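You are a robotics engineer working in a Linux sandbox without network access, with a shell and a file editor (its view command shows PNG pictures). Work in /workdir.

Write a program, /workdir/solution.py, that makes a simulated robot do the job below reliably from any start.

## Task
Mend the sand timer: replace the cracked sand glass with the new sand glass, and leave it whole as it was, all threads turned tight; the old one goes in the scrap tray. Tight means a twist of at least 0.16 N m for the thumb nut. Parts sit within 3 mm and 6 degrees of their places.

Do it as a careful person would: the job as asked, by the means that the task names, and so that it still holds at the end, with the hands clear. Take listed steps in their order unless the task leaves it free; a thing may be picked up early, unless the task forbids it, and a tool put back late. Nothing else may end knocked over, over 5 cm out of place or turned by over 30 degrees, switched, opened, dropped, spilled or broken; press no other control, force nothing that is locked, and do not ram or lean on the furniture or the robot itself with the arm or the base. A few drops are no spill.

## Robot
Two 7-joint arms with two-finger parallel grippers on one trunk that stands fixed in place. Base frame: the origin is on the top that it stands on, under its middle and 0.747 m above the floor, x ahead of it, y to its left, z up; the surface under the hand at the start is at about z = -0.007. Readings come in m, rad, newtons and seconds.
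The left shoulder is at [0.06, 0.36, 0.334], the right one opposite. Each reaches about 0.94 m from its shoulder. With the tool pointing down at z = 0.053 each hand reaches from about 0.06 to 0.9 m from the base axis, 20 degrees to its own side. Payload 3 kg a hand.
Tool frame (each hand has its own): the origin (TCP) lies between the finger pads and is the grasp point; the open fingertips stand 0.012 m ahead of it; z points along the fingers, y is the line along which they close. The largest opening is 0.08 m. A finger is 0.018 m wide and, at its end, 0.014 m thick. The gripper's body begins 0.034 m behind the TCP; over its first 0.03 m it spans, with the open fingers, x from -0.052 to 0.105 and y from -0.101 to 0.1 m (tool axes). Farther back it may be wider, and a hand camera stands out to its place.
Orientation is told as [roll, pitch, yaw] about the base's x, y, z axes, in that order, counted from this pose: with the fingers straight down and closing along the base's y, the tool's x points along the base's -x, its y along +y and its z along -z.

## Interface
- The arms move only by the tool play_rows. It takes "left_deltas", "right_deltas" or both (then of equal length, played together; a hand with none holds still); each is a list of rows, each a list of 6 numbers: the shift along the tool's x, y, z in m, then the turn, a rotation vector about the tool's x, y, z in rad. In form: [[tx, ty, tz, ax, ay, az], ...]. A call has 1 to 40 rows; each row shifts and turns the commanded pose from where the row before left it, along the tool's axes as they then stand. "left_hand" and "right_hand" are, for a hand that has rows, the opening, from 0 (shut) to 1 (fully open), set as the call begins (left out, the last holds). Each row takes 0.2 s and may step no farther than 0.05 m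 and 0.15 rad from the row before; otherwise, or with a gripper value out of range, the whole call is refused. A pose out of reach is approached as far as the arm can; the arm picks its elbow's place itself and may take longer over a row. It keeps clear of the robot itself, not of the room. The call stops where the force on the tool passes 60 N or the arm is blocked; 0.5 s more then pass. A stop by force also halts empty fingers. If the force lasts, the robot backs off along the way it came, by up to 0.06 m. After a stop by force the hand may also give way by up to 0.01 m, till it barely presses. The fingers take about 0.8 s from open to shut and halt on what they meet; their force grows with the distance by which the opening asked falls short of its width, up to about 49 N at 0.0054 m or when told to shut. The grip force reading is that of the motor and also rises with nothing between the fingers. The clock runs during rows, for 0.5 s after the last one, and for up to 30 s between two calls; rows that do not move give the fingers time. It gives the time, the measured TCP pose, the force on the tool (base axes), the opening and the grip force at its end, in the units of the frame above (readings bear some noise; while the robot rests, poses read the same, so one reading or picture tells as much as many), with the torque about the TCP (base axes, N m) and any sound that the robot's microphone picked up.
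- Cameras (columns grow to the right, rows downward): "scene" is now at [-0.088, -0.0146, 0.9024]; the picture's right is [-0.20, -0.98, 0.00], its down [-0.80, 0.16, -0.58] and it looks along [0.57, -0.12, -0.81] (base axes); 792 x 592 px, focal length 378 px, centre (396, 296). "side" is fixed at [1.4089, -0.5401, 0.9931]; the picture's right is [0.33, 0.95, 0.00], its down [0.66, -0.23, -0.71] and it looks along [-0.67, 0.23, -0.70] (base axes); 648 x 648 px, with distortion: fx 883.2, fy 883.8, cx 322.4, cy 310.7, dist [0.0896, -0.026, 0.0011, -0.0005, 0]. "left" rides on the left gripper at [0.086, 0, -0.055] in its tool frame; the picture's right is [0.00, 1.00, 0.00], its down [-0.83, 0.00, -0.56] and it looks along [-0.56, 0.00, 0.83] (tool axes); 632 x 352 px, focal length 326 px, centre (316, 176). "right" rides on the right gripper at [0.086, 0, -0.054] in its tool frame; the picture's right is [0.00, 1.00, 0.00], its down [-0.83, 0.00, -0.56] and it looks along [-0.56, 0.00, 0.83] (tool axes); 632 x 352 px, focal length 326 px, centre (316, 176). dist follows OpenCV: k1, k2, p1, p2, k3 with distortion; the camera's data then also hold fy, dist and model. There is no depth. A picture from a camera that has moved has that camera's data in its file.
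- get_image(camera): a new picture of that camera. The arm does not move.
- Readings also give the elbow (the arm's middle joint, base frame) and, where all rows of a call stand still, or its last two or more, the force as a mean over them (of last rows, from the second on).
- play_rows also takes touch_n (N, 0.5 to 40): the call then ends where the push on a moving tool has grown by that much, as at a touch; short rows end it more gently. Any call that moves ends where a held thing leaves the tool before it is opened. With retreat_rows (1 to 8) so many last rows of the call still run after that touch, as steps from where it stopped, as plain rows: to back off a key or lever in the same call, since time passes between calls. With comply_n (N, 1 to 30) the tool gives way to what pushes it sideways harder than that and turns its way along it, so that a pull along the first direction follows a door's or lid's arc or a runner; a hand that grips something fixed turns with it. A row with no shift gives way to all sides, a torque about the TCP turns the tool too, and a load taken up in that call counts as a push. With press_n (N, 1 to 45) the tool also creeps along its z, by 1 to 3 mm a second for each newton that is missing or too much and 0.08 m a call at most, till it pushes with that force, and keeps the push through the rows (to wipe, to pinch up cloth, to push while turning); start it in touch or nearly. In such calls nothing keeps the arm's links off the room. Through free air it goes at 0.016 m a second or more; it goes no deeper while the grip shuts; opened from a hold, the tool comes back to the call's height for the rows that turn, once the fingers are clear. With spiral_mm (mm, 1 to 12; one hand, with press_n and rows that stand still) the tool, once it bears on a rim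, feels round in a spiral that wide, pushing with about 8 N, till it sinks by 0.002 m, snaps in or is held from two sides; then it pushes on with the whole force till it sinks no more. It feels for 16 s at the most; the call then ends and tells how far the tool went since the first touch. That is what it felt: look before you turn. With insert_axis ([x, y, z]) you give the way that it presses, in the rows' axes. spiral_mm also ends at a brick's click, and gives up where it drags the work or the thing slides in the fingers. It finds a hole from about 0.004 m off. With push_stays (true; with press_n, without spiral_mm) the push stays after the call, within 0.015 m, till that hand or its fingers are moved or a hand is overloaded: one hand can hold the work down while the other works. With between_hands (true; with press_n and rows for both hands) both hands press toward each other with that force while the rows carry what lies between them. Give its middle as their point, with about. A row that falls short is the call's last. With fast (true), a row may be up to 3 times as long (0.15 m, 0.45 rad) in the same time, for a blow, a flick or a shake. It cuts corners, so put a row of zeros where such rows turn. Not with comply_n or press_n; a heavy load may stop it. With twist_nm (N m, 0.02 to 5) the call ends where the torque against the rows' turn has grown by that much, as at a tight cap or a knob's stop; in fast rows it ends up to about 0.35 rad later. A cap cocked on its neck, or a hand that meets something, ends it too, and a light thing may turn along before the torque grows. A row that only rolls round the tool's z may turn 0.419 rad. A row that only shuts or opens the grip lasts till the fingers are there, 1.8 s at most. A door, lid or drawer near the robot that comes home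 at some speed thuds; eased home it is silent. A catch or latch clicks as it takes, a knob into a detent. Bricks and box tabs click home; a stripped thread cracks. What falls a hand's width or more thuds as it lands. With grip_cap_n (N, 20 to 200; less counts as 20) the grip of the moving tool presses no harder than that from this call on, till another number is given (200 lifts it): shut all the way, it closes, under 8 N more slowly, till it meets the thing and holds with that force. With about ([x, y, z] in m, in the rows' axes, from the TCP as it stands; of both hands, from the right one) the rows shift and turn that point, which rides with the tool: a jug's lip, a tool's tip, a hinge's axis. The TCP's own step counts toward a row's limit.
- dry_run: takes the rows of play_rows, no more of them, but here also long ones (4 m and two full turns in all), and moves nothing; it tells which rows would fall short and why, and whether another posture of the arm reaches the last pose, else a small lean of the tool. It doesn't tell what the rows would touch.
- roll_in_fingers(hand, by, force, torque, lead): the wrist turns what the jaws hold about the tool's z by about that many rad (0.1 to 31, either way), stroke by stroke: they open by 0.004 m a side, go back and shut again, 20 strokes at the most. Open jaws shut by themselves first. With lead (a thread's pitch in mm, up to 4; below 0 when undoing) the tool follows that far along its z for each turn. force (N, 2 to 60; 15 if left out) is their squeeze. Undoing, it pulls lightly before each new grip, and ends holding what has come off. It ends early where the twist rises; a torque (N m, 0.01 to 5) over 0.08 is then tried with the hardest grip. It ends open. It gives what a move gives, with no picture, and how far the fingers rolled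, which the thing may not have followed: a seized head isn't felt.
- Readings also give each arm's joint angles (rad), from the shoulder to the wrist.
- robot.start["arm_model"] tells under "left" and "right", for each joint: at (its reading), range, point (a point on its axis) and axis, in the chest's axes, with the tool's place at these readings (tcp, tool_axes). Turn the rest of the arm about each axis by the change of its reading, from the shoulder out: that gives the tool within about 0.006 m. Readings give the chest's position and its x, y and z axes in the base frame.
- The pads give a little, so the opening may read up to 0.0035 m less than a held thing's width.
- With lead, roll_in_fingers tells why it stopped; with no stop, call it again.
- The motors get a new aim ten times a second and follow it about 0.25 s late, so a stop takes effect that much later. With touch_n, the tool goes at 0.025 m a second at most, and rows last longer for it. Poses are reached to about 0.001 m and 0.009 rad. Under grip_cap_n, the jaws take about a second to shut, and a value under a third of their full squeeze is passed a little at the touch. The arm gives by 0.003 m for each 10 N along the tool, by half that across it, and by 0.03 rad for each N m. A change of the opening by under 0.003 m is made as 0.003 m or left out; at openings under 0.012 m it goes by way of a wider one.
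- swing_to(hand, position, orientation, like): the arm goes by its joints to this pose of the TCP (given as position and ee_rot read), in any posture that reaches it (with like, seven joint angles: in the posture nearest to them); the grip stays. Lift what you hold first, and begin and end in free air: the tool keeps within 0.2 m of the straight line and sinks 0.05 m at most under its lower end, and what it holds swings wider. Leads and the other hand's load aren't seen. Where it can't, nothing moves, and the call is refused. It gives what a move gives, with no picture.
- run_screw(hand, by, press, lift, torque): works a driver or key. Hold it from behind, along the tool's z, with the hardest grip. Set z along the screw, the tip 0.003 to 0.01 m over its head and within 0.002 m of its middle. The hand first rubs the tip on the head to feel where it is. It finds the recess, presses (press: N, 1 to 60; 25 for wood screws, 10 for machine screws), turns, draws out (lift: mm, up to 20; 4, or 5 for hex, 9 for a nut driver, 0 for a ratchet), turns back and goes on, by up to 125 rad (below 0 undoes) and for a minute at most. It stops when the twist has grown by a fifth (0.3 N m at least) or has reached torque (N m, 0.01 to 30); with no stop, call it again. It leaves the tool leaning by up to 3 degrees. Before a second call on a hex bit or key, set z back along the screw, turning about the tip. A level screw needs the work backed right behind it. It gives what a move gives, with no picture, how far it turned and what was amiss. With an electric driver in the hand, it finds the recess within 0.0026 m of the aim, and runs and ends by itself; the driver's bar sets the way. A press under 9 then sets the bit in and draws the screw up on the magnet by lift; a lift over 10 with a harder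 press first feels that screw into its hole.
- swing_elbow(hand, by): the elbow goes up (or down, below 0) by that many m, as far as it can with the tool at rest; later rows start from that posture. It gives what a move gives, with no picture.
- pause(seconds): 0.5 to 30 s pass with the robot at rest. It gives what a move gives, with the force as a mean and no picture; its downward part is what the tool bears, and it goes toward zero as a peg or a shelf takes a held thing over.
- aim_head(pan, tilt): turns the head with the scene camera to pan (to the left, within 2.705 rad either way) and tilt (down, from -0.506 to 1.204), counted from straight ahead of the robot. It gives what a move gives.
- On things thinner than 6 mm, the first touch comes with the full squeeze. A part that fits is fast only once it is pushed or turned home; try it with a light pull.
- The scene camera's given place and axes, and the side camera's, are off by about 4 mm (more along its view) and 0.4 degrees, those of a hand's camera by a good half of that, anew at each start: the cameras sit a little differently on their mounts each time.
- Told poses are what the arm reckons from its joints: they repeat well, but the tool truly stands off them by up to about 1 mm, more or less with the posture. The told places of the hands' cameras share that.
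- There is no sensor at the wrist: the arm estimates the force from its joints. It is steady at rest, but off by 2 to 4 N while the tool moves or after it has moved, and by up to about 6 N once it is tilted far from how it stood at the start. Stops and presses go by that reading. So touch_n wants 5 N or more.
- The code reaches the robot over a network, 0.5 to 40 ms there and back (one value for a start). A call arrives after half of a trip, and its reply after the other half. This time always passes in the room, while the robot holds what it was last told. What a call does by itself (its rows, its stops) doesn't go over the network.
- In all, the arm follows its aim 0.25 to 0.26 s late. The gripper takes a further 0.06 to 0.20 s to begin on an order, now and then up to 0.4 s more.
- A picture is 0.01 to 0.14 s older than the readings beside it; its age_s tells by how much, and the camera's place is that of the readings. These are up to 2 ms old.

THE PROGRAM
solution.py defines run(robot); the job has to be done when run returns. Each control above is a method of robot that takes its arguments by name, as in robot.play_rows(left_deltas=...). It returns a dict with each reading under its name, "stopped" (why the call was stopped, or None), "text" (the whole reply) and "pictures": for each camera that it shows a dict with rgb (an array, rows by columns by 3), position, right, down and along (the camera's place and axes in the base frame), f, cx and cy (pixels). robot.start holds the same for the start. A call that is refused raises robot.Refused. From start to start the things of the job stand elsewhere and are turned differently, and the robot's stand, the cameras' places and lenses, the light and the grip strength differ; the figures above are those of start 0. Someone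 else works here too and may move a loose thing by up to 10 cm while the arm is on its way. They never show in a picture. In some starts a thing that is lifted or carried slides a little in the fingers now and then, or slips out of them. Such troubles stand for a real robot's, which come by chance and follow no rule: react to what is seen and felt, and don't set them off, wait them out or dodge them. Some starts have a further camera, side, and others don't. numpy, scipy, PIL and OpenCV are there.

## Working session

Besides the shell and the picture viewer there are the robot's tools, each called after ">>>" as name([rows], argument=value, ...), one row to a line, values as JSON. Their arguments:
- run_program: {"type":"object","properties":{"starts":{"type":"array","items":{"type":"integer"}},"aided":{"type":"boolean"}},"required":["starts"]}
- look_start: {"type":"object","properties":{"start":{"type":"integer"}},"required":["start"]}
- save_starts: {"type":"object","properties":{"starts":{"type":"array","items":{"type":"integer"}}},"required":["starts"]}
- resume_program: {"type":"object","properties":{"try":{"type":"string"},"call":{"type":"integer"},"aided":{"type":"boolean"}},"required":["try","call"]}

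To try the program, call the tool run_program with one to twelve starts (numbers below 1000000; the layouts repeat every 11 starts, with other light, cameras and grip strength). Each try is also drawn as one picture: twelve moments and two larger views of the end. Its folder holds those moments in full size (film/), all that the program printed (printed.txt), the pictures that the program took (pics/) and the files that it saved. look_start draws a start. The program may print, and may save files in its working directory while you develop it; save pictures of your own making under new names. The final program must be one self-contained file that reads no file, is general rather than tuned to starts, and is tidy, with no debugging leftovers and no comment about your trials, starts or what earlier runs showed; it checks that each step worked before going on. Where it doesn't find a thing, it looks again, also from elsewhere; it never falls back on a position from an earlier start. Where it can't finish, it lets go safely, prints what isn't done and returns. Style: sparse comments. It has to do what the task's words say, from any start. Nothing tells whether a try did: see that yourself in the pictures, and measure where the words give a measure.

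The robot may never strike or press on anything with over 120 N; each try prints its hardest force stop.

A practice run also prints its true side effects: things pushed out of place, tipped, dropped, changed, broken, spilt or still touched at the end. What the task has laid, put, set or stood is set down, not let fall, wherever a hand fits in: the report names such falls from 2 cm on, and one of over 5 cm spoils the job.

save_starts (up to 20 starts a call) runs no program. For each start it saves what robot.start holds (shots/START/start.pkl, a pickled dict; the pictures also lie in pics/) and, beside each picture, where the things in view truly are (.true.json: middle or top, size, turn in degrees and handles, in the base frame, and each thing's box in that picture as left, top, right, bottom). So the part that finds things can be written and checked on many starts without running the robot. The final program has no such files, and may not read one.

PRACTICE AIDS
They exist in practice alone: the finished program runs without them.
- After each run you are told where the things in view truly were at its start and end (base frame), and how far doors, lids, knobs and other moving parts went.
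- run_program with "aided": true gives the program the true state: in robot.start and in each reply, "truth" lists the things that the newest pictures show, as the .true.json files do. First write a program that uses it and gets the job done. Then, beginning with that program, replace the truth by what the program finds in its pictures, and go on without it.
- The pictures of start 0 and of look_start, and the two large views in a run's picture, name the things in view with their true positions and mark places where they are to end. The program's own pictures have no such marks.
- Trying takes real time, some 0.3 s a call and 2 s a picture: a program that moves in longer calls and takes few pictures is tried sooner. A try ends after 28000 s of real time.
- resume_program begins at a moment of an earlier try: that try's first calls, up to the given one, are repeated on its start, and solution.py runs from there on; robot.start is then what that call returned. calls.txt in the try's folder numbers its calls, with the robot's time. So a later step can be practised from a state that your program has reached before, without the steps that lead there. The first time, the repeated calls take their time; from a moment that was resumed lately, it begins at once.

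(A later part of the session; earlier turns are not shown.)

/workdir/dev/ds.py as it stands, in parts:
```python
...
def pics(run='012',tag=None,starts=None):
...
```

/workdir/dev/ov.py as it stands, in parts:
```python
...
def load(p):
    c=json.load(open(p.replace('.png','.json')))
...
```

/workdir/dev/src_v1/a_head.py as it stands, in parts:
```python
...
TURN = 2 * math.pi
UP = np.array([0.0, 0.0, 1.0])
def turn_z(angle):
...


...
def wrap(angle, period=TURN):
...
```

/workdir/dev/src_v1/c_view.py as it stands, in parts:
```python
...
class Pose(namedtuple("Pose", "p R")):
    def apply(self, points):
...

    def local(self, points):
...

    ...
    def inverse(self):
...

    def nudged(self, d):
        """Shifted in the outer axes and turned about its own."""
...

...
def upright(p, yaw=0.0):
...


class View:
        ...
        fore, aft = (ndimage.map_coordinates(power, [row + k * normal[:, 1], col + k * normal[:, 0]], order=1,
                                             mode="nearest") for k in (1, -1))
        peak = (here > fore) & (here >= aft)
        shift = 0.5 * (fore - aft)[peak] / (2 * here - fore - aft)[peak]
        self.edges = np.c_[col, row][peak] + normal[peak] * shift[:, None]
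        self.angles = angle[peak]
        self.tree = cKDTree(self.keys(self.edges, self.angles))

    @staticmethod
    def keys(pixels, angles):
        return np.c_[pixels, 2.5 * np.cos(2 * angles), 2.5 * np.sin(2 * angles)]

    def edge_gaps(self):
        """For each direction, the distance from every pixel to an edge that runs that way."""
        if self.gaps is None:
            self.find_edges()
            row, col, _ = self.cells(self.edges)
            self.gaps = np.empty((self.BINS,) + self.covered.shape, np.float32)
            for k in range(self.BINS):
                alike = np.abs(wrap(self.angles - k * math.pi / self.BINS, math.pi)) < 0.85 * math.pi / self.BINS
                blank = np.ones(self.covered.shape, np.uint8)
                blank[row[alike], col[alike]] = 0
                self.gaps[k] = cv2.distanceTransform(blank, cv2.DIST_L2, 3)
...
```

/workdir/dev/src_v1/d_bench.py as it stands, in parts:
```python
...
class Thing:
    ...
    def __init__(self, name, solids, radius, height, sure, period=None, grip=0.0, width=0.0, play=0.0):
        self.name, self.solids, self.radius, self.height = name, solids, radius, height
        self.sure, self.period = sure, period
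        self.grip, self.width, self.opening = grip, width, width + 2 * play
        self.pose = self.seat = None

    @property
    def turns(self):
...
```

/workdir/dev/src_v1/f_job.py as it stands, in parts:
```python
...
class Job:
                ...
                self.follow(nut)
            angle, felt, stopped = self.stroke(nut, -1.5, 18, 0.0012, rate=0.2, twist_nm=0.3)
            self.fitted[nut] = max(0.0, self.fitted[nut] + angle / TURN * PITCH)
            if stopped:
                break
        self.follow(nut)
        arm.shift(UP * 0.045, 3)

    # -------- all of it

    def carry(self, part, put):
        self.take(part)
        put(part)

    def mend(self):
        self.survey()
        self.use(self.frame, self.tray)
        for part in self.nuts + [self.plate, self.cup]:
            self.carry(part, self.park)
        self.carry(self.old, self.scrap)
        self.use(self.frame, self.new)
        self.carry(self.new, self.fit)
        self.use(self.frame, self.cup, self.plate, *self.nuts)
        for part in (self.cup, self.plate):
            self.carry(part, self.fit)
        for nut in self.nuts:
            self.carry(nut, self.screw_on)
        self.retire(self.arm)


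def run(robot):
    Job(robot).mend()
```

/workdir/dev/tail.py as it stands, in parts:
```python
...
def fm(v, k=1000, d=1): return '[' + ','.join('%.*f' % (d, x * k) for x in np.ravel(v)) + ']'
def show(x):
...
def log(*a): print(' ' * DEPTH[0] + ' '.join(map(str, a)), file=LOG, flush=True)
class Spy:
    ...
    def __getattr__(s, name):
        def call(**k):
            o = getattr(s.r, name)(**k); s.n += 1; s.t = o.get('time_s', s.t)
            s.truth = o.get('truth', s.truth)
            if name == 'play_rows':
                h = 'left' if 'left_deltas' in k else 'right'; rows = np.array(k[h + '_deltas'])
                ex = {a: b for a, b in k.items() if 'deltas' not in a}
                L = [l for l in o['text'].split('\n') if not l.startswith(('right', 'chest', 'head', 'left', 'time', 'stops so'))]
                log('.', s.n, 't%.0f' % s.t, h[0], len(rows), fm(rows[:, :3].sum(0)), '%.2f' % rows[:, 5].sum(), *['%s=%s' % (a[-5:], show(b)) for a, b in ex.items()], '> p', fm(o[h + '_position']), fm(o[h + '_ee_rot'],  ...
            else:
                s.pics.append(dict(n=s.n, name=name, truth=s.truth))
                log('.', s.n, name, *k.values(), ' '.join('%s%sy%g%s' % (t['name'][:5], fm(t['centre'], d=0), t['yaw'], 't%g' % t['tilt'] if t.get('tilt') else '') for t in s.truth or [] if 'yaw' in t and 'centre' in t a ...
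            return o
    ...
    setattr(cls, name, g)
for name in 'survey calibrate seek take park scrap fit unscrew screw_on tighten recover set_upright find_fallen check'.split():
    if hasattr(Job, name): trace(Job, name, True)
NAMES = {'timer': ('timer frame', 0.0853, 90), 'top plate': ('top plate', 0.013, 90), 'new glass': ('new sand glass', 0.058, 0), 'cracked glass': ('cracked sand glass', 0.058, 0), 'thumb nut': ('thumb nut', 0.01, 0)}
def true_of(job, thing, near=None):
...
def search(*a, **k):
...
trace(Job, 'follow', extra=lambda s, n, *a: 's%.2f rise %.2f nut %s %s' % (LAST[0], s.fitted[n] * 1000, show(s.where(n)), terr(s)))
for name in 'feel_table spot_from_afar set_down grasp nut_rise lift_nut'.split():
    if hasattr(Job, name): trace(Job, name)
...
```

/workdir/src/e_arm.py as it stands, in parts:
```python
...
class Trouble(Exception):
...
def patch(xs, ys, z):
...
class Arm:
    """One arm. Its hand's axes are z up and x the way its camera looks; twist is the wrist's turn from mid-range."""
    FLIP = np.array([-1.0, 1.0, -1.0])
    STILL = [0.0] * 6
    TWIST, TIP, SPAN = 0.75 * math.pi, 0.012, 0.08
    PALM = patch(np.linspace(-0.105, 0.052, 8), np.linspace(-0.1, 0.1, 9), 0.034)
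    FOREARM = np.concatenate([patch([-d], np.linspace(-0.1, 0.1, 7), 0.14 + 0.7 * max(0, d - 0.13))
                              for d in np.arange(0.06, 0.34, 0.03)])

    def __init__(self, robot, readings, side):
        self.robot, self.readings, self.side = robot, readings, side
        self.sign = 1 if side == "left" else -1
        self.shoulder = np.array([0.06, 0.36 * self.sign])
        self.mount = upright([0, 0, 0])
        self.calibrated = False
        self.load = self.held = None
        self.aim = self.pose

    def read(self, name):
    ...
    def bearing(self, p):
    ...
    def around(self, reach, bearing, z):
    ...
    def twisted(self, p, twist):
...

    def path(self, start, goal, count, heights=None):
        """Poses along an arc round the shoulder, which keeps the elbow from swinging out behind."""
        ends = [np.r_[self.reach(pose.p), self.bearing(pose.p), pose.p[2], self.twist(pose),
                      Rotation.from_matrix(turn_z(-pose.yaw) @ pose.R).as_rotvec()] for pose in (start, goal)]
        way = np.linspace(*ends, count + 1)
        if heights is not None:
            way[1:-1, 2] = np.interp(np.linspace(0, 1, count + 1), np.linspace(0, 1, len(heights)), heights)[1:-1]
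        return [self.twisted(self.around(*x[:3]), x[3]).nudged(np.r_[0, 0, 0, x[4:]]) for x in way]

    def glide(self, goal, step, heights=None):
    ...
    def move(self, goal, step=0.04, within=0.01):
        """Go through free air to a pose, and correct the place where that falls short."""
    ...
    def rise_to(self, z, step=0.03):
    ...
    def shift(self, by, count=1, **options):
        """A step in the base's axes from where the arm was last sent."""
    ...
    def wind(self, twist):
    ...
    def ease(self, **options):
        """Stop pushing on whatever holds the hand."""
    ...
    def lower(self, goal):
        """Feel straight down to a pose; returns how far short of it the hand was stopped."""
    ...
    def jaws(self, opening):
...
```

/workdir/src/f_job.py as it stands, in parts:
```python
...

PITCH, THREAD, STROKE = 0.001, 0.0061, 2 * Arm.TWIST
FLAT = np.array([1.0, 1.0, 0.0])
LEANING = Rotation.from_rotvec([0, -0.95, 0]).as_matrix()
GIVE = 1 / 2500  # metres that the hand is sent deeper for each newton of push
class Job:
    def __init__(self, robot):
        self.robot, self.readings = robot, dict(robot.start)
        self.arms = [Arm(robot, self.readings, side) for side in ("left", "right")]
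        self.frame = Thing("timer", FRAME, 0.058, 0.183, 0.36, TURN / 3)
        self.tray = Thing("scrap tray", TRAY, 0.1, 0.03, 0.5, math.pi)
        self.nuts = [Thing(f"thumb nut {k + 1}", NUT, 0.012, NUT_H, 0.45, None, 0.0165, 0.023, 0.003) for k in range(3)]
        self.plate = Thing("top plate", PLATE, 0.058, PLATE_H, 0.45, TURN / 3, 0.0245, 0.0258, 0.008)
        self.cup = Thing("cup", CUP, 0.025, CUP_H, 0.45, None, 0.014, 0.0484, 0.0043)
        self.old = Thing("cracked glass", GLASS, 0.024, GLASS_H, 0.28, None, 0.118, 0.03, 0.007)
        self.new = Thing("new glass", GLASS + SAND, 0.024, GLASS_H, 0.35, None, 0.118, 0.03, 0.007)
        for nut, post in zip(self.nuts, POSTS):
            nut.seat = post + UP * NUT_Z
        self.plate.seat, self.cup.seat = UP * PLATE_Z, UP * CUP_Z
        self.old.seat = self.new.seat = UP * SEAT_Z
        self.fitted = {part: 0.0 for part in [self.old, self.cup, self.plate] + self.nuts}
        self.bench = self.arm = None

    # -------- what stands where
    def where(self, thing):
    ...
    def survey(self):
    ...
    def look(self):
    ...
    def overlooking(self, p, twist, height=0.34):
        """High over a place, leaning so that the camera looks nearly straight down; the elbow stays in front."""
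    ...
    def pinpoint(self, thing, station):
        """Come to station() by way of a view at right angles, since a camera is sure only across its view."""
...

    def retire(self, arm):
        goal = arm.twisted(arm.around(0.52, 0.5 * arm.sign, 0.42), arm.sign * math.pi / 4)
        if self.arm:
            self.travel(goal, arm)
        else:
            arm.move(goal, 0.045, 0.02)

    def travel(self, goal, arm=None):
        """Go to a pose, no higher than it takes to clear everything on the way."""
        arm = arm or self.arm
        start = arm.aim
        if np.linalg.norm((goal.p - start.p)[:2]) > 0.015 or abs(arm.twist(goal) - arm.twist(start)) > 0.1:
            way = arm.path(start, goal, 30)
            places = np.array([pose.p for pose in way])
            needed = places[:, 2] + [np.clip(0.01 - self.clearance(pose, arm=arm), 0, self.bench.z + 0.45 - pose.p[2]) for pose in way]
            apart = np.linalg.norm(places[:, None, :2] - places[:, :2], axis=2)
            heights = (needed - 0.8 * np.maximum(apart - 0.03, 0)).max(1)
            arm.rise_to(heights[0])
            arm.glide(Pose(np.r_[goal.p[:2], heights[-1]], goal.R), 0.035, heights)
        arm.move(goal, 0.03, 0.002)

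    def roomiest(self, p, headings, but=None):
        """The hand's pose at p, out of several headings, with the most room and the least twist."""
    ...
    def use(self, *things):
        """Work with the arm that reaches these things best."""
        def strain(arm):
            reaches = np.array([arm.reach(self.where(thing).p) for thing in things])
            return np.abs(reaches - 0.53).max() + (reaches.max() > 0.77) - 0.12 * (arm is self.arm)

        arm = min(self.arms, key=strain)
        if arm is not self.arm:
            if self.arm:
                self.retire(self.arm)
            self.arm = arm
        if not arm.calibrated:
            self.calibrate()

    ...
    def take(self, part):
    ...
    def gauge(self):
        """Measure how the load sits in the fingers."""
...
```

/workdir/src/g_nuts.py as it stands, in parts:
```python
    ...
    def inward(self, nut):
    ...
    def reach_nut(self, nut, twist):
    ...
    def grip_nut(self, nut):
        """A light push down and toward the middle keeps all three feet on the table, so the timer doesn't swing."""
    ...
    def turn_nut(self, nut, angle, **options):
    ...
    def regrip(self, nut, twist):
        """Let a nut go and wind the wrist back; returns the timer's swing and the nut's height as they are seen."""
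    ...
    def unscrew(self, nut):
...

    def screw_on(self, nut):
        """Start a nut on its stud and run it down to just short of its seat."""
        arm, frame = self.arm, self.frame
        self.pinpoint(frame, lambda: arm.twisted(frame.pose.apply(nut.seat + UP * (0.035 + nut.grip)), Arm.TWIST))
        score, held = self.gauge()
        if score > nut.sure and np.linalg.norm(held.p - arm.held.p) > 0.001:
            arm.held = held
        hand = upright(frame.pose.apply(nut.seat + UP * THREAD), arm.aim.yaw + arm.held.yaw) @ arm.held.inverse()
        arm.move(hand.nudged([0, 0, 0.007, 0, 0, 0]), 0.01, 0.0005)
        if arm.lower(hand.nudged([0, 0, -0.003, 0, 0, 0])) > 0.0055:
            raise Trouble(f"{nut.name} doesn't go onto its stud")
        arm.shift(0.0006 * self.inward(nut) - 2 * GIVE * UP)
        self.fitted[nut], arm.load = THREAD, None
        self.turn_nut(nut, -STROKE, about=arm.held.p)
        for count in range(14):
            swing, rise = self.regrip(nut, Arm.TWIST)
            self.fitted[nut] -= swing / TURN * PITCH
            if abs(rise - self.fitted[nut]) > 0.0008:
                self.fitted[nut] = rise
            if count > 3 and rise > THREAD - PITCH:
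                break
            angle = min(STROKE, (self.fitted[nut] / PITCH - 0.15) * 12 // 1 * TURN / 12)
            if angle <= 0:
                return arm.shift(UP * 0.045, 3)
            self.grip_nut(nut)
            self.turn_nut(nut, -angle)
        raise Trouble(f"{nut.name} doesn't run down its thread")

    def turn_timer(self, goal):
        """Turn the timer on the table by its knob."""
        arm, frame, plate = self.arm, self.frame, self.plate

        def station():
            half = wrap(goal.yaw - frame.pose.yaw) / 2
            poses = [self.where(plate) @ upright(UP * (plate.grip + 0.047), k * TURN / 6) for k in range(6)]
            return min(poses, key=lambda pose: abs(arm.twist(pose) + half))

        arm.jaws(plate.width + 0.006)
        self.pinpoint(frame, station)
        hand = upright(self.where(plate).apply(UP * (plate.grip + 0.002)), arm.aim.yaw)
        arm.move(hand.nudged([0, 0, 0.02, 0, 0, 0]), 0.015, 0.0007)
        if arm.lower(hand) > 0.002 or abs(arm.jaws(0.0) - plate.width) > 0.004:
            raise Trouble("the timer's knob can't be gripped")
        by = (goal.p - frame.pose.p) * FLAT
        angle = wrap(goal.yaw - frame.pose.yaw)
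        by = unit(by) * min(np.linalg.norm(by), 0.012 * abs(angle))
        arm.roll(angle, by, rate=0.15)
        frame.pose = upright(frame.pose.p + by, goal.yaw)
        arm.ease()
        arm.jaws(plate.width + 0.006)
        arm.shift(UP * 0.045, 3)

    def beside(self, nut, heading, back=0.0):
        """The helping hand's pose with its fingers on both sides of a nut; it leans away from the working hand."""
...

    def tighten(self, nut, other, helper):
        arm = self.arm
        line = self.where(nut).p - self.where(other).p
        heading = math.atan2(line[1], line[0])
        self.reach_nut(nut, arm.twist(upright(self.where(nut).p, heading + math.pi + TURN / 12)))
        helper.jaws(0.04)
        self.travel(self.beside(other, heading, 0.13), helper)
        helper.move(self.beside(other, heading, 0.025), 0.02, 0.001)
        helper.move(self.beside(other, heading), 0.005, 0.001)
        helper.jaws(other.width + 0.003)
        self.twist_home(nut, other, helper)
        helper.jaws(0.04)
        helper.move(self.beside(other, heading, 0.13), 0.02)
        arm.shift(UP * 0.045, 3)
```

```bash
cd /workdir && python - <<'EOF'
p='/workdir/src/e_arm.py'; s=open(p).read()
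s=s.replace('''    PALM = patch(np.linspace(-0.105, 0.052, 8), np.linspace(-0.1, 0.1, 9), 0.034)
''','''    PALM = np.r_[patch(np.linspace(-0.035, 0.035, 4), np.linspace(-0.102, 0.102, 11), 0.034),
                 patch(np.linspace(-0.12, 0.052, 10), [-0.025, 0, 0.025], 0.034)]
''')
s=s.replace('''        self.mount = upright([0, 0, 0])
''','''        self.links = robot.start["arm_model"][side]
        self.chest = Pose(np.array(readings["chest position"], float), np.array(readings["chest axes"], float).T)
        self.mount = upright([0, 0, 0])
''')
s=s.replace('''    def path(self, start, goal''','''    def hand_at(self, joints):
        pose, links = self.chest, self.links
        for point, axis, angle in zip(np.array(links["point"]), np.array(links["axis"]), joints - links["at"]):
            R = Rotation.from_rotvec(axis * angle).as_matrix()
            pose = pose @ Pose(point - R @ point, R)
        return pose @ Pose(np.array(links["tcp"]), np.array(links["tool_axes"]).T * self.FLIP)

    def square_elbow(self):
        """The elbow wanders sideways as the wrist turns; bring it back over the shoulder, with the hand at rest."""
        def errors(joints):
            off = self.aim.inverse() @ self.hand_at(joints)
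            return np.r_[5 * off.p, Rotation.from_matrix(off.R).as_rotvec(), joints[2] - now[2] + np.clip(now[2], -0.4, 0.4)]

        for _ in range(4):
            now = np.array(self.read("joint angles"), float)
            if abs(now[2]) < 0.25:
                return
            try:
                self.readings.update(self.robot.swing_to(
                    hand=self.side, position=self.aim.p.tolist(), like=least_squares(errors, now).x.tolist(),
                    orientation=Rotation.from_matrix(self.aim.R).as_euler("xyz").tolist()))
            except self.robot.Refused:
                return

    def path(self, start, goal''')
open(p,'w').write(s)

p='/workdir/src/f_job.py'; s=open(p).read()
s=s.replace('''            arm.rise_to(heights[0])
            arm.glide(Pose(np.r_[goal.p[:2], heights[-1]], goal.R), 0.035, heights)
''','''            arm.rise_to(heights[0])
            arm.square_elbow()
            arm.glide(Pose(np.r_[goal.p[:2], heights[-1]], goal.R), 0.035, heights)
            arm.square_elbow()
''')
s=s.replace("PITCH, THREAD, STROKE = 0.001, 0.0061, 2 * Arm.TWIST","PITCH, THREAD, STROKE, TIGHT = 0.001, 0.0061, 2 * Arm.TWIST, 0.16")
open(p,'w').write(s)

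p='/workdir/src/g_nuts.py'; s=open(p).read()
a=s.index('    def screw_on'); b=s.index('    def turn_timer')
s=s[:a]+'''    def start_nut(self, nut):
        """Set the held nut on its stud and give it its first turn."""
        arm, frame = self.arm, self.frame
        self.pinpoint(frame, lambda: arm.twisted(frame.pose.apply(nut.seat + UP * (0.035 + nut.grip)), Arm.TWIST))
        score, held = self.gauge()
        if score > nut.sure and np.linalg.norm(held.p - arm.held.p) > 0.001:
            arm.held = held
        hand = upright(frame.pose.apply(nut.seat + UP * THREAD), arm.aim.yaw + arm.held.yaw) @ arm.held.inverse()
        arm.move(hand.nudged([0, 0, 0.007, 0, 0, 0]), 0.01, 0.0005)
        if arm.lower(hand.nudged([0, 0, -0.003, 0, 0, 0])) > 0.0055:
            raise Trouble(f"{nut.name} doesn't go onto its stud")
        arm.shift(0.0006 * self.inward(nut) - 2 * GIVE * UP)
        self.fitted[nut], arm.load = THREAD, None
        self.turn_nut(nut, -STROKE, about=arm.held.p)
        self.regrip(nut, Arm.TWIST)

    def screw_on(self, nut):
        """Run a nut down its stud to just short of its seat."""
        if nut in self.fitted:
            self.reach_nut(nut, Arm.TWIST)
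        else:
            self.carry(nut, self.start_nut)
        for count in range(14):
            flats = min(math.floor(12 * self.fitted[nut] / PITCH - 0.8), 9)
            if flats <= 0:
                return self.arm.shift(UP * 0.045, 3)
            self.grip_nut(nut)
            self.turn_nut(nut, -flats * TURN / 12)
            swing, rise = self.regrip(nut, Arm.TWIST)
            self.fitted[nut] -= swing / TURN * PITCH
            if flats > 2 and abs(rise - self.fitted[nut]) > 0.0008:
                self.fitted[nut] = rise
            if swing < -0.3 and rise < PITCH:
                self.fitted[nut] = 0.0
            if count > 2 and rise > THREAD - PITCH:
                break
        self.arm.shift(UP * 0.045, 3)
        self.unscrew(nut)
        raise Trouble(f"{nut.name} doesn't run down its thread")

    # -------- tightening

'''+s[b:]
a=s.index('    def tighten(self')
s=s[:a]+'''    def twist_home(self, nut, felt):
        """Turn a nut in short strokes till felt(), the twist on it, is well over what counts as tight."""
        arm = self.arm
        start, wanted = arm.twist(arm.aim), 2 * TIGHT
        for _ in range(14):
            if abs(arm.jaws(0.0) - nut.width) > 0.004:
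                raise Trouble(f"{nut.name} can't be gripped")
            twist = 0.0
            while twist < 2 * TIGHT and start - arm.twist(arm.aim) < TURN / 6 - 0.01:
                self.turn_nut(nut, -TURN / (36 if twist < 0.3 * TIGHT else 72))
                twist = max(twist, felt())
            arm.jaws(nut.opening)
            if twist >= wanted:
                return twist
            if twist > TIGHT:
                wanted = max(0.85 * wanted, 1.2 * TIGHT)
            arm.wind(start)
        raise Trouble(f"{nut.name} doesn't get tight")

    def tighten(self, nut):
        """The timer is too light to bear the twist, so the left hand steadies it at the next nut and feels it there."""
        helper, other = self.arms[0], self.nuts[self.nuts.index(nut) - 1]
        line = nut.seat - other.seat
        slant = math.atan2(line[1], line[0])
        self.turn_timer(upright(self.home.p, helper.bearing(self.home.p) - 0.95 - slant))
        self.reach_nut(nut, self.arm.twist(upright(self.where(nut).p, self.frame.pose.yaw + slant + 7 * TURN / 12)))
        heading = self.frame.pose.yaw + slant
        ready = self.beside(other, heading, 0.13)
        helper.jaws(0.04)
        if helper.aim.tilt < 0.5:
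            outside = helper.twisted(helper.around(0.62, helper.bearing(ready.p), 0.33), helper.twist(ready))
            self.travel(Pose(outside.p, outside.R @ LEANING), helper)
        self.travel(ready, helper)
        try:
            helper.move(self.beside(other, heading, 0.025), 0.02, 0.001)
            helper.move(self.beside(other, heading), 0.005, 0.001)
            idle, lever = np.array(helper.read("ft_force")), np.cross(UP, self.frame.pose.R @ line)
            helper.jaws(other.width + 0.003)
            self.twists[nut] = self.twist_home(nut, lambda: float((helper.read("ft_force") - idle) @ lever))
        finally:
            helper.jaws(0.04)
            helper.move(ready, 0.02)
        self.fitted[nut] = 0.0
        self.arm.shift(UP * 0.045, 3)
'''
s=s.replace('''        arm.jaws(plate.width + 0.006)
        self.pinpoint(frame, station)''','''        if abs(wrap(goal.yaw - frame.pose.yaw)) < 0.1:
            return
        arm.jaws(plate.width + 0.006)
        self.pinpoint(frame, station)''')
open(p,'w').write(s)

open('/workdir/src/i_main.py','w').write('''
    # -------- all of it

    def back_off(self):
        arm = self.arm
        arm.ease()
        if not arm.load and arm.read("gripper_force") > 5:
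            arm.jaws(arm.read("opening") + 0.007)
        arm.shift(UP * np.clip(self.bench.z + 0.33 - arm.pose.p[2], 0, 0.045), 6)

    def persist(self, step, *args):
        """Do a step; after a mishap, get clear and go at it again."""
        trouble = None
        for _ in range(7):
            try:
                if trouble:
                    self.back_off()
                return step(*args)
            except Dropped:
                trouble = Trouble(f"the {self.arm.load.name} slipped out of the fingers")
                self.lose_load()
            except Trouble as mishap:
                trouble = mishap
            print(f"Mishap: {trouble}")
        raise trouble

    def lose_load(self):
        arm, part = self.arm, self.arm.load
        part.pose, part.fallen, arm.load = arm.pose @ arm.held, True, None

    def carry(self, part, put):
        if part.fallen:
            self.find_fallen(part)
        if self.arm.load is not part:
            self.take(part)
        put(part)

    def mend(self):
        self.survey()
        self.use(self.frame, self.tray)
        self.home = self.frame.pose
        for part in self.nuts + [self.plate, self.cup]:
            self.persist(self.carry, part, self.park)
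        self.persist(self.carry, self.old, self.scrap)
        self.use(self.frame, self.new)
        self.persist(self.carry, self.new, self.fit)
        self.use(self.frame, self.cup, self.plate, *self.nuts)
        for part in (self.cup, self.plate):
            self.persist(self.carry, part, self.fit)
        for nut in self.nuts:
            self.persist(self.screw_on, nut)
        self.switch_to(self.arms[1])
        for nut in self.nuts:
            self.persist(self.tighten, nut)
        self.persist(self.turn_timer, self.home)
        for arm in self.arms:
            self.retire(arm)


def run(robot):
    Job(robot).mend()
''')
p='/workdir/src/f_job.py'; s=open(p).read()
s=s.replace('''        arm = min(self.arms, key=strain)
        if arm''','''        self.switch_to(min(self.arms, key=strain))

    def switch_to(self, arm):
        if arm''')
s=s.replace("        self.bench = self.arm = None\n","        self.twists = {}\n        self.bench = self.arm = self.home = None\n")
s=s.replace('''        if self.arm:
            self.travel(goal, arm)''','''        if arm.aim.tilt > 0.5:
            self.travel(self.outside(arm, arm.aim), arm)
        if self.arm:
            self.travel(goal, arm)''')
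s=s.replace('''    def retire(self, arm):''','''    @staticmethod
    def outside(arm, pose):
        """The same wrist pose with the arm stretched out over the work, where it is free to lean and straighten."""
        above = arm.twisted(arm.around(0.62, arm.bearing(pose.p), 0.33), arm.twist(pose))
        return Pose(above.p, above.R @ turn_z(-pose.yaw) @ pose.R)

    def retire(self, arm):''')
open(p,'w').write(s)
p='/workdir/src/g_nuts.py'; s=open(p).read()
s=s.replace('''            outside = helper.twisted(helper.around(0.62, helper.bearing(ready.p), 0.33), helper.twist(ready))
            self.travel(Pose(outside.p, outside.R @ LEANING), helper)
''','''            self.travel(self.outside(helper, ready), helper)
''')
open(p,'w').write(s)
p='/workdir/src/d_bench.py'; s=open(p).read()
s=s.replace("        self.pose = self.seat = None\n","        self.pose = self.seat = None\n        self.fallen = False\n")
open(p,'w').write(s)
p='/workdir/dev/tail.py'; s=open(p).read()
s=s.replace("'survey calibrate seek take park scrap fit unscrew screw_on tighten","'survey calibrate seek take park scrap fit unscrew screw_on start_nut turn_timer tighten").replace("nut_rise lift_nut'","nut_rise lift_nut twist_home'")
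s=s.replace("log('.', s.n, name, *k.values(), ","log('.', s.n, name, *list(k.values())[:1], fm(o[k['hand'] + '_joint angles'], 1, 2) + str(o['stopped'] or '') if name == 'swing_to' else ")
open(p,'w').write(s)
EOF
python -c "
import pickle; print([k for k in pickle.load(open('/workdir/shots/0/start.pkl','rb'))])"
cat > /tmp/m.py <<'EOF'
def find_fallen(self,part):
    arm=self.arm; p0=part.pose
    part.pose=upright(np.r_[p0.p[:2],self.bench.z]); arm.jaws(0.08)
    for tw in (0.8,2.3):
        self.travel(self.overlooking(p0.p,tw*arm.sign,0.26)); self.look()
    q,t=true_of(self,part,part.pose.p); print('FELL',self.robot.n,part.name,'from',show(p0),'to',show(q),'tilt',t)
    if t>5: raise RuntimeError('lying')
    part.pose=q; part.fallen=False
    if np.linalg.norm(self.frame.pose.apply(part.seat)-q.p)<0.008: self.fitted[part]=self.frame.pose.local(q.p)[2]-part.seat[2]
Job.find_fallen=find_fallen
NAMES['cup']=('cup',0.0055,0)
EOF
cp /tmp/m.py dev/m_truthfall.py; ./mk.sh dev/tail.py /tmp/m.py; grep -h "cup\|top plate\|thumb" -o runs/0{06,07,08,09,10,11}*/log.txt | sort | uniq -c; python -c "
import json
for t in json.load(open('/workdir/runs/018_start0/pics.json'))[3]['truth']: print(t)"
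```

```text
['stopped', 'text', 'time_s', 'left_position', 'left_ee_rot', 'left_ft_force', 'left_ft_torque', 'left_opening', 'left_gripper_force', 'left_joint angles', 'left_elbow', 'right_position', 'right_ee_rot', 'right_ft_force', 'right_ft_torque', 'right_opening', 'right_gripper_force', 'right_joint angles', 'right_elbow', 'chest position', 'chest axes', 'head pan, tilt', 'pictures', 'arm_model']
1363 solution.py
    117 thumb
{'name': 'timer frame', 'centre': [0.501, -0.275, 0.078], 'size': [0.116, 0.116, 0.17], 'yaw': 107.0, 'tilt': 0, 'foot_top_z': [-0.007, 0.164]}
{'name': 'new sand glass', 'centre': [0.351, 0.007, 0.059], 'size': [0.047, 0.047, 0.116], 'yaw': 42.0, 'tilt': 0, 'foot_top_z': [0.001, 0.117]}
{'name': 'top plate', 'centre': [0.501, -0.275, 0.157], 'size': [0.115, 0.115, 0.026], 'yaw': 107.0, 'tilt': 0, 'foot_top_z': [0.144, 0.17]}
{'name': 'thumb nut', 'centre': [0.458, -0.288, 0.164], 'size': [0.024, 0.023, 0.02], 'yaw': 107.0, 'tilt': 0, 'foot_top_z': [0.154, 0.174]}
{'name': 'thumb nut', 'centre': [0.534, -0.306, 0.164], 'size': [0.024, 0.023, 0.02], 'yaw': 107.0, 'tilt': 0, 'foot_top_z': [0.154, 0.174]}
{'name': 'thumb nut', 'centre': [0.511, -0.232, 0.164], 'size': [0.024, 0.023, 0.02], 'yaw': 107.0, 'tilt': 0, 'foot_top_z': [0.154, 0.174]}
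{'name': 'cracked sand glass', 'centre': [0.501, -0.275, 0.081], 'size': [0.047, 0.047, 0.116], 'yaw': 107.0, 'tilt': 0, 'foot_top_z': [0.023, 0.139]}
{'name': 'scrap tray', 'top': [0.726, -0.397, -0.003], 'size': [0.104, 0.164], 'yaw': 141.0}
{'name': 'timer leaflet', 'centre': [0.331, -0.377, 0.126], 'size': [0.42, 0.193, 0.265], 'yaw': 131.0, 'tilt': 0, 'foot_top_z': [-0.007, 0.259]}
{'name': 'scrap tray', 'centre': [0.726, -0.397, 0.008], 'size': [0.11, 0.17, 0.03], 'yaw': 141.0, 'tilt': 0, 'foot_top_z': [-0.007, 0.023]}
```

>>> run_program(starts=[0,1,2,3,7], aided=true)

```text
start 0: the program ran to its end; ended at 902 s after 620 calls; force stops 0; side effects: none; picture: runs/020_start0/film.png
truly, at the start (base frame, m): timer frame middle [0.501, -0.275, 0.078], turned 107.0 degrees; new sand glass middle [0.351, 0.007, 0.059], turned 42.0 degrees; top plate middle [0.501, -0.275, 0.157], turned 107.0 degrees; thumb nut middle [0.458, -0.288, 0.164], turned 107.0 degrees; thumb nut middle [0.534, -0.306, 0.164], turned 107.0 degrees; thumb nut middle [0.511, -0.232, 0.164], turned 107.0 degrees; cracked sand glass middle [0.501, -0.275, 0.081], turned 107.0 degrees; scrap tray top [0.726, -0.397, -0.003], turned 141.0 degrees; timer leaflet middle [0.331, -0.377, 0.126], turned 131.0 degrees
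truly, at the end (base frame, m): timer frame middle [0.507, -0.258, 0.078], turned 112.0 degrees; new sand glass middle [0.507, -0.257, 0.081], turned 50.0 degrees; cork cup middle [0.446, -0.306, 0.013], turned -8.0 degrees; top plate middle [0.699, -0.601, 0.006], turned -15.0 degrees; thumb nut middle [0.75, -0.24, 0.003], turned 166.0 degrees; thumb nut middle [0.5, 0.0, 0.003], turned 56.0 degrees; thumb nut middle [0.55, -0.05, 0.003], turned 166.0 degrees; cracked sand glass middle [0.728, -0.399, 0.055], turned 38.0 degrees; scrap tray top [0.726, -0.397, -0.003], turned 141.0 degrees; spares board middle [0.322, 0.069, 0.0], turned 137.0 degrees; polishing cloth middle [0.055, 0.171, 0.02], its own corners [[0.076, 0.171, -0.006], [-0.023, 0.226, 0.001], [0.077, 0.111, 0.046], [0.117, 0.069, -0.006]], 19% lying open; timer leaflet middle [0.331, -0.377, 0.126], turned 131.0 degrees
Mishap: the cracked glass can't be gripped
Mishap: the cracked glass can't be gripped
Mishap: the cracked glass can't be gripped
Mishap: the cracked glass can't be gripped
Mishap: the cracked glass can't be gripped
Mishap: the cup can't be gripped
Mishap: the cup can't be gripped
Mishap: the cup can't be gripped
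Mishap: the cup can't be gripped
Mishap: the cup can't be gripped
Mishap: the cup can't be gripped
Mishap: the cup can't be gripped
FAILED 620 902.4 Trouble("the cup can't be gripped") ~^^^^^^^^^^^^^^^

start 1: the program ran to its end; ended at 1386 s after 962 calls; force stops 0; side effects: none; picture: runs/020_start1/film.png
truly, at the start (base frame, m): timer frame middle [0.441, -0.2, 0.083], turned 115.0 degrees; new sand glass middle [0.322, -0.063, 0.064], turned 76.0 degrees; top plate middle [0.441, -0.2, 0.161], turned 115.0 degrees; thumb nut middle [0.401, -0.219, 0.168], turned 115.0 degrees; thumb nut middle [0.478, -0.225, 0.168], turned 115.0 degrees; thumb nut middle [0.445, -0.155, 0.168], turned 115.0 degrees; cracked sand glass middle [0.441, -0.2, 0.086], turned 115.0 degrees; scrap tray top [0.67, -0.399, 0.002], turned 137.0 degrees; scrap tray middle [0.67, -0.399, 0.013], turned 137.0 degrees
truly, at the end (base frame, m): timer frame middle [0.441, -0.2, 0.083], turned 114.0 degrees; new sand glass middle [0.442, -0.2, 0.086], turned 82.0 degrees; top plate middle [0.442, -0.2, 0.161], turned 115.0 degrees; thumb nut middle [0.4, -0.218, 0.168], turned -1.0 degrees; thumb nut middle [0.478, -0.226, 0.168], turned -113.0 degrees; thumb nut middle [0.446, -0.155, 0.168], turned -28.0 degrees; cracked sand glass middle [0.669, -0.399, 0.06], turned 45.0 degrees; scrap tray top [0.67, -0.399, 0.002], turned 137.0 degrees
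done 962 calls 1386.2 s

start 2: the program ran to its end; ended at 504 s after 336 calls; force stops 0; side effects: timer nut1 is still touched; picture: runs/020_start2/film.png
truly, at the start (base frame, m): timer frame middle [0.363, 0.07, 0.081], turned 110.0 degrees; new sand glass middle [0.436, 0.281, 0.062], turned -157.0 degrees; top plate middle [0.363, 0.07, 0.159], turned 110.0 degrees; thumb nut middle [0.321, 0.055, 0.166], turned 110.0 degrees; thumb nut middle [0.398, 0.041, 0.166], turned 110.0 degrees; thumb nut middle [0.371, 0.114, 0.166], turned 110.0 degrees; cracked sand glass middle [0.363, 0.07, 0.084], turned 110.0 degrees; scrap tray top [0.39, -0.261, 0.0], turned 54.0 degrees; scrap tray middle [0.39, -0.261, 0.011], turned 54.0 degrees; spares board middle [0.472, 0.321, 0.003], turned 75.0 degrees
truly, at the end (base frame, m): timer frame middle [0.382, 0.084, 0.081], turned 77.0 degrees; new sand glass middle [0.436, 0.281, 0.062], turned -157.0 degrees; top plate middle [0.382, 0.085, 0.159], turned 77.0 degrees; thumb nut middle [0.541, -0.191, 0.006], turned 149.0 degrees; thumb nut middle [0.39, 0.042, 0.327], turned -5.0 degrees; thumb nut middle [0.568, -0.152, 0.006], turned 63.0 degrees; cracked sand glass middle [0.382, 0.085, 0.084], turned 78.0 degrees; scrap tray top [0.39, -0.261, 0.0], turned 54.0 degrees; timer leaflet middle [0.16, 0.023, 0.128], turned 86.0 degrees; spares board middle [0.472, 0.321, 0.003], turned 75.0 degrees; scrap tray middle [0.39, -0.261, 0.011], turned 54.0 degrees
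Mishap: thumb nut 1 can't be gripped
Mishap: there is no room for the thumb nut 3
Mishap: there is no room for the thumb nut 3
Mishap: there is no room for the thumb nut 3
Mishap: there is no room for the thumb nut 3
Mishap: there is no room for the thumb nut 3
Mishap: there is no room for the thumb nut 3
Mishap: there is no room for the thumb nut 3
FAILED 336 504.4 Trouble('there is no room for the thumb nut 3') ~^^^^^^^^^^^^^^^

start 3: the program ran to its end; ended at 549 s after 356 calls; force stops 0; side effects: timer top is still touched; picture: runs/020_start3/film.png
truly, at the start (base frame, m): timer frame middle [0.544, 0.058, 0.081], turned 61.0 degrees; new sand glass middle [0.501, 0.269, 0.062], turned -107.0 degrees; top plate middle [0.544, 0.058, 0.16], turned 61.0 degrees; thumb nut middle [0.504, 0.079, 0.167], turned 61.0 degrees; thumb nut middle [0.545, 0.013, 0.167], turned 61.0 degrees; thumb nut middle [0.582, 0.081, 0.167], turned 61.0 degrees; cracked sand glass middle [0.544, 0.058, 0.084], turned 61.0 degrees; scrap tray top [0.497, -0.222, 0.0], turned 103.0 degrees; scrap tray middle [0.497, -0.222, 0.011], turned 103.0 degrees; spares board middle [0.509, 0.312, 0.003], turned 89.0 degrees
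truly, at the end (base frame, m): timer frame middle [0.605, 0.091, 0.081], turned -79.0 degrees; new sand glass middle [0.501, 0.269, 0.062], turned -107.0 degrees; cork cup middle [0.605, 0.089, 0.141], turned -79.0 degrees; top plate middle [0.598, 0.09, 0.315], turned -79.0 degrees; thumb nut middle [0.511, -0.05, 0.006], turned 53.0 degrees; thumb nut middle [0.442, 0.091, 0.006], turned 158.0 degrees; thumb nut middle [0.531, -0.379, 0.006], turned -59.0 degrees; cracked sand glass middle [0.605, 0.09, 0.084], turned -79.0 degrees; scrap tray top [0.497, -0.222, 0.0], turned 103.0 degrees; spares board middle [0.509, 0.312, 0.003], turned 89.0 degrees; polishing cloth middle [0.352, 0.603, 0.023], its own corners [[0.367, 0.587, -0.003], [0.336, 0.697, 0.004], [0.325, 0.545, 0.049], [0.323, 0.487, -0.003]], 19% lying open
Mishap: there is no room for the top plate
Mishap: there is no room for the top plate
Mishap: there is no room for the top plate
Mishap: there is no room for the top plate
Mishap: there is no room for the top plate
Mishap: there is no room for the top plate
Mishap: there is no room for the top plate
FAILED 356 549.3 Trouble('there is no room for the top plate') ~^^^^^^^^^^^^^^^

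start 7: the program ran to its end; ended at 526 s after 358 calls; force stops 0; side effects: timer top is still touched; picture: runs/020_start7/film.png
truly, at the start (base frame, m): timer frame middle [0.499, 0.13, 0.081], turned 133.0 degrees; new sand glass middle [0.411, 0.318, 0.061], turned -158.0 degrees; top plate middle [0.498, 0.13, 0.159], turned 133.0 degrees; thumb nut middle [0.466, 0.099, 0.166], turned 133.0 degrees; thumb nut middle [0.542, 0.117, 0.166], turned 133.0 degrees; thumb nut middle [0.488, 0.174, 0.166], turned 133.0 degrees; cracked sand glass middle [0.499, 0.13, 0.083], turned 133.0 degrees; scrap tray top [0.49, -0.223, -0.001], turned 104.0 degrees; spares board middle [0.439, 0.363, 0.002], turned 88.0 degrees; scrap tray middle [0.49, -0.223, 0.01], turned 104.0 degrees
truly, at the end (base frame, m): timer frame middle [0.484, 0.101, 0.081], turned 176.0 degrees; new sand glass middle [0.411, 0.318, 0.061], turned -158.0 degrees; cork cup middle [0.484, 0.102, 0.14], turned 177.0 degrees; top plate middle [0.485, 0.101, 0.313], turned 176.0 degrees; thumb nut middle [0.451, -0.03, 0.005], turned -151.0 degrees; thumb nut middle [0.54, -0.35, 0.005], turned 161.0 degrees; thumb nut middle [0.52, -0.05, 0.005], turned -169.0 degrees; cracked sand glass middle [0.484, 0.102, 0.083], turned 177.0 degrees; scrap tray top [0.49, -0.223, -0.001], turned 104.0 degrees; timer leaflet middle [0.199, 0.019, 0.128], turned 77.0 degrees; spares board middle [0.439, 0.363, 0.002], turned 88.0 degrees; polishing cloth middle [0.337, 0.627, 0.023], its own corners [[0.352, 0.612, -0.004], [0.319, 0.721, 0.004], [0.312, 0.569, 0.048], [0.311, 0.51, -0.004]], 19% lying open
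Mishap: there is no room for the top plate
Mishap: there is no room for the top plate
Mishap: there is no room for the top plate
Mishap: there is no room for the top plate
Mishap: there is no room for the top plate
Mishap: there is no room for the top plate
Mishap: there is no room for the top plate
FAILED 358 525.9 Trouble('there is no room for the top plate') ~^^^^^^^^^^^^^^^
```

```bash
cd /workdir; grep -n "^ *> " runs/020_start0/log.txt | head -40 | tr '\n' ' ' | sed 's/  */ /g' | cut -c1-900; echo; python - <<'EOF'
import re
for s in (0,2,3,7,1):
    out=[]
    for l in open(f'/workdir/runs/020_start{s}/log.txt'):
        if '> unscrew' in l or '> screw_on' in l: out.append('|')
        m=re.search(r'= follow .* -> (\S+) ',l)
        if m: out.append('%.0f'%(float(m.group(1))*57.3))
    print(s,*out)
EOF
```

```text
1:> survey 9:> calibrate 10: > seek timer 40:> take thumb nut 1 41: > unscrew thumb nut 1 220:> park thumb nut 1 244:> take thumb nut 2 245: > unscrew thumb nut 2 432:> park thumb nut 2 460:> take thumb nut 3 461: > unscrew thumb nut 3 640:> park thumb nut 3 662:> take top plate 688:> park top plate 714:> take cup 740:> park cup 767:> take cracked glass 794:> take cracked glass 824:> take cracked glass 850:> take cracked glass 878:> take cracked glass 907:> take cracked glass 941:> scrap cracked glass 992:> take new glass 1025:> fit new glass 1060:> take cup 1070: > seek cup 1123:> take cup 1153:> take cup 1183:> take cup 1215:> take cup 1245:> take cup 1275:> take cup 

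0 | -0 -0 -0 -0 -0 -0 -0 -0 -1 | -0 -1 0 -0 -0 -0 -1 0 -0 | 1 0 0 0 0 0 1 -0 0
2 | -1 -0 -0 -1 -1 -1 1 | -0 -0 | -0 -1 -0 -0 0 -0 -0 -0 -0 | -0 -1 -0 -0 -1 -1 -1 -1 -1
3 | 2 0 0 0 0 0 1 -0 -0 | 91 0 -0 0 1 1 0 -0 -0 -0 | 124 0 0 -0 0 -0 -0 -0 -0 -1
7 | 1 0 -0 1 0 0 0 -0 0 | 11 2 1 1 0 1 -0 1 -0 | 24 1 0 0 0 1 -1 0 0 -0
1 | 0 0 0 0 0 0 0 0 -0 | 0 0 -0 0 -0 0 -0 -0 0 | 0 0 -0 -0 -0 0 -1 0 -0 | -0 -0 -0 -0 0 -1 -1 1 | -0 -0 -0 -0 -1 0 -0 3 | 0 -0 0 0 0 0 0 27
```

```bash
cd /workdir && cat > v/l.sh <<'EOF'
#!/bin/bash
# run_start fromline toline [filter]
sed -n "$2,$3p" /workdir/runs/$1/log.txt | grep -v "^ *~" | grep -v "${4:-NOTHING}" | sed -e 's/^ *//; s/ get_image .*/ img/; s/ q \[[^]]*\]//; s/(view0 view0)//; s/view0 //; s/<lambda> //; s/stopped in row \([0-9]*\) ([a-z]* hand): the force on the tool changed.*/TOUCH\1/; s/thumb nut /n/g; s/^\. \([0-9]*\) t[0-9]* [rl] [0-9]* \[[^]]*\] [-0-9.]* /\1 /; s/> p //; s/uch_n=5 //; s/  */ /g' | cut -c1-${W:-150}
EOF
chmod +x v/l.sh; v/l.sh 020_start0 662 824 " img\|get_image" | grep -v "^[0-9]* \[.*g[0-9]*$" 
```

```text
> take top plate
318 _hand=0.5225 [500.2,0.3,60.5] [-0.2,-0.1,-43.4] F [0.7,0.6,-1.0] o41.6 g0
= recognise timer -> True s0.64 [498.5,-278.0,-6.7]y75.6
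. 323 swing_to right [0.24,-0.15,-0.06,2.53,-0.01,0.76,-1.13]
= pinpoint timer station -> [498.5,-278.3,-6.7]y75.1 ERR[0.5,-0.3,0.6]y0.1 t0
= lower [498.5,-278.3,168.8]y75.6 -> -0.0002 
327 _hand=0 [498.9,-278.5,168.6] [0.2,-0.2,75.4] F [0.0,0.7,-0.2] o24.4 g49
= grasp top plate -> True 
> park top plate
. 331 swing_to right [-0.35,0.75,-0.01,1.66,0.01,0.73,0.41]
= gauge -> (0.805 [0.1,-0.1,-24.4]y-0.3t0.4) was [0.0,0.0,-24.3]y-0.3 TRUE [-0.1,-1.0,-25.2]t0
338 [700.4,-600.5,18.3] [0.2,-0.1,-44.9] F [0.6,-1.0,0.0] o24.4 g49 TOUCH6
339 [699.6,-600.3,18.2] [0.2,-0.1,-44.9] F [-0.1,-0.4,0.7] o24.4 g50 TOUCH3
= lower [700.0,-600.0,13.6]y-44.9 -> 0.004598 
340 _hand=0.5225 [699.6,-600.3,18.1] [0.2,-0.1,-44.9] F [0.4,-0.3,0.0] o41.3 g0
= set_down [700.0,-600.0,-6.7]y-45.2 0.004 -> True 
> take cup
342 _hand=0.7125 [699.8,-599.6,68.4] [0.2,-0.1,-44.9] F [-0.7,-0.4,0.1] o57.5 g0
. 345 swing_to right [0.13,-0.10,0.06,2.55,0.00,0.69,-0.60]
= recognise timer -> True s0.60 [498.2,-277.8,-6.7]y74.8
= pinpoint timer station -> [498.3,-277.8,-6.7]y74.9 ERR[0.3,0.2,0.6]y-0.1 t0
= lower [498.3,-277.8,146.3]y-45.2 -> 2.776e-17 
351 _hand=0 [498.4,-277.7,146.3] [0.1,-0.1,-45.0] F [0.0,1.5,0.9] o46.5 g48
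= grasp cup -> True 
> park cup
. 356 swing_to right [1.00,0.41,0.26,1.85,-0.13,0.90,-0.26]
. 357 swing_to right [1.20,0.39,0.04,1.86,-0.02,0.89,-0.33]
= gauge -> (0.9301 [0.1,0.3,-13.4]y119.9t0.4) was [0.0,-0.0,-14.0]y119.9 TRUE [-0.4,0.4,-14.2]t0
363 [270.8,240.0,7.0] [0.1,0.0,90.2] F [-0.6,-0.4,-0.3] o46.4 g48 TOUCH6
364 [270.7,240.0,7.0] [0.1,0.0,90.2] F [-1.0,-0.4,-0.1] o46.4 g48 TOUCH3
= lower [270.0,240.0,3.3]y90.0 -> 0.0037 
365 _hand=0.7125 [270.7,240.1,7.0] [0.1,0.0,90.1] F [-0.9,-0.2,-0.6] o57.5 g0
= set_down [270.0,240.0,-6.7]y-150.1 0.004 -> True 
> take cracked glass
367 _hand=0.55 [271.1,240.4,57.1] [0.1,0.0,90.2] F [0.7,1.7,-0.3] o46.8 g23
. 370 swing_to right [0.20,-0.09,-0.02,2.56,-0.00,0.67,-0.60]
= recognise timer -> True s0.51 [498.3,-277.7,-6.7]y74.9
= pinpoint timer station -> [498.2,-277.9,-6.7]y75.0 ERR[0.2,0.1,0.6]y-0.0 t0
375 [499.2,-277.6,146.6] [-0.2,-0.1,-44.9] F [0.0,1.0,-0.3] o46.7 g23 TOUCH10
376 [498.9,-277.5,146.6] [-0.2,-0.1,-44.9] F [-0.2,0.6,0.4] o46.7 g23 TOUCH3
= lower [498.2,-277.9,141.3]y-45.1 -> 0.0053 
378 _hand=0.6712 [498.8,-277.5,146.5] [-0.2,-0.1,-44.9] F [-0.3,0.6,-0.5] o53.7 g0
> take cracked glass
380 _hand=0.55 [497.8,-278.1,191.6] [-0.1,-0.1,-44.9] F [0.0,0.0,-0.3] o46.8 g23
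= recognise timer -> True s0.51 [498.6,-277.9,-6.7]y74.9
= pinpoint timer station -> [498.5,-277.9,-6.7]y75.0 ERR[0.5,0.1,0.6]y0.0 t0
389 [499.0,-278.1,145.8] [0.1,-0.1,-45.1] F [-0.5,-0.1,0.4] o46.8 g23 TOUCH11
390 [498.9,-277.7,145.8] [0.1,-0.1,-45.1] F [-0.3,0.1,-0.2] o46.8 g23 TOUCH3
= lower [498.5,-277.9,141.3]y-45.1 -> 0.0045 
392 _hand=0.6725 [498.2,-277.7,145.9] [0.1,-0.1,-45.1] F [-0.3,0.0,-0.4] o53.7 g0
> take cracked glass
```

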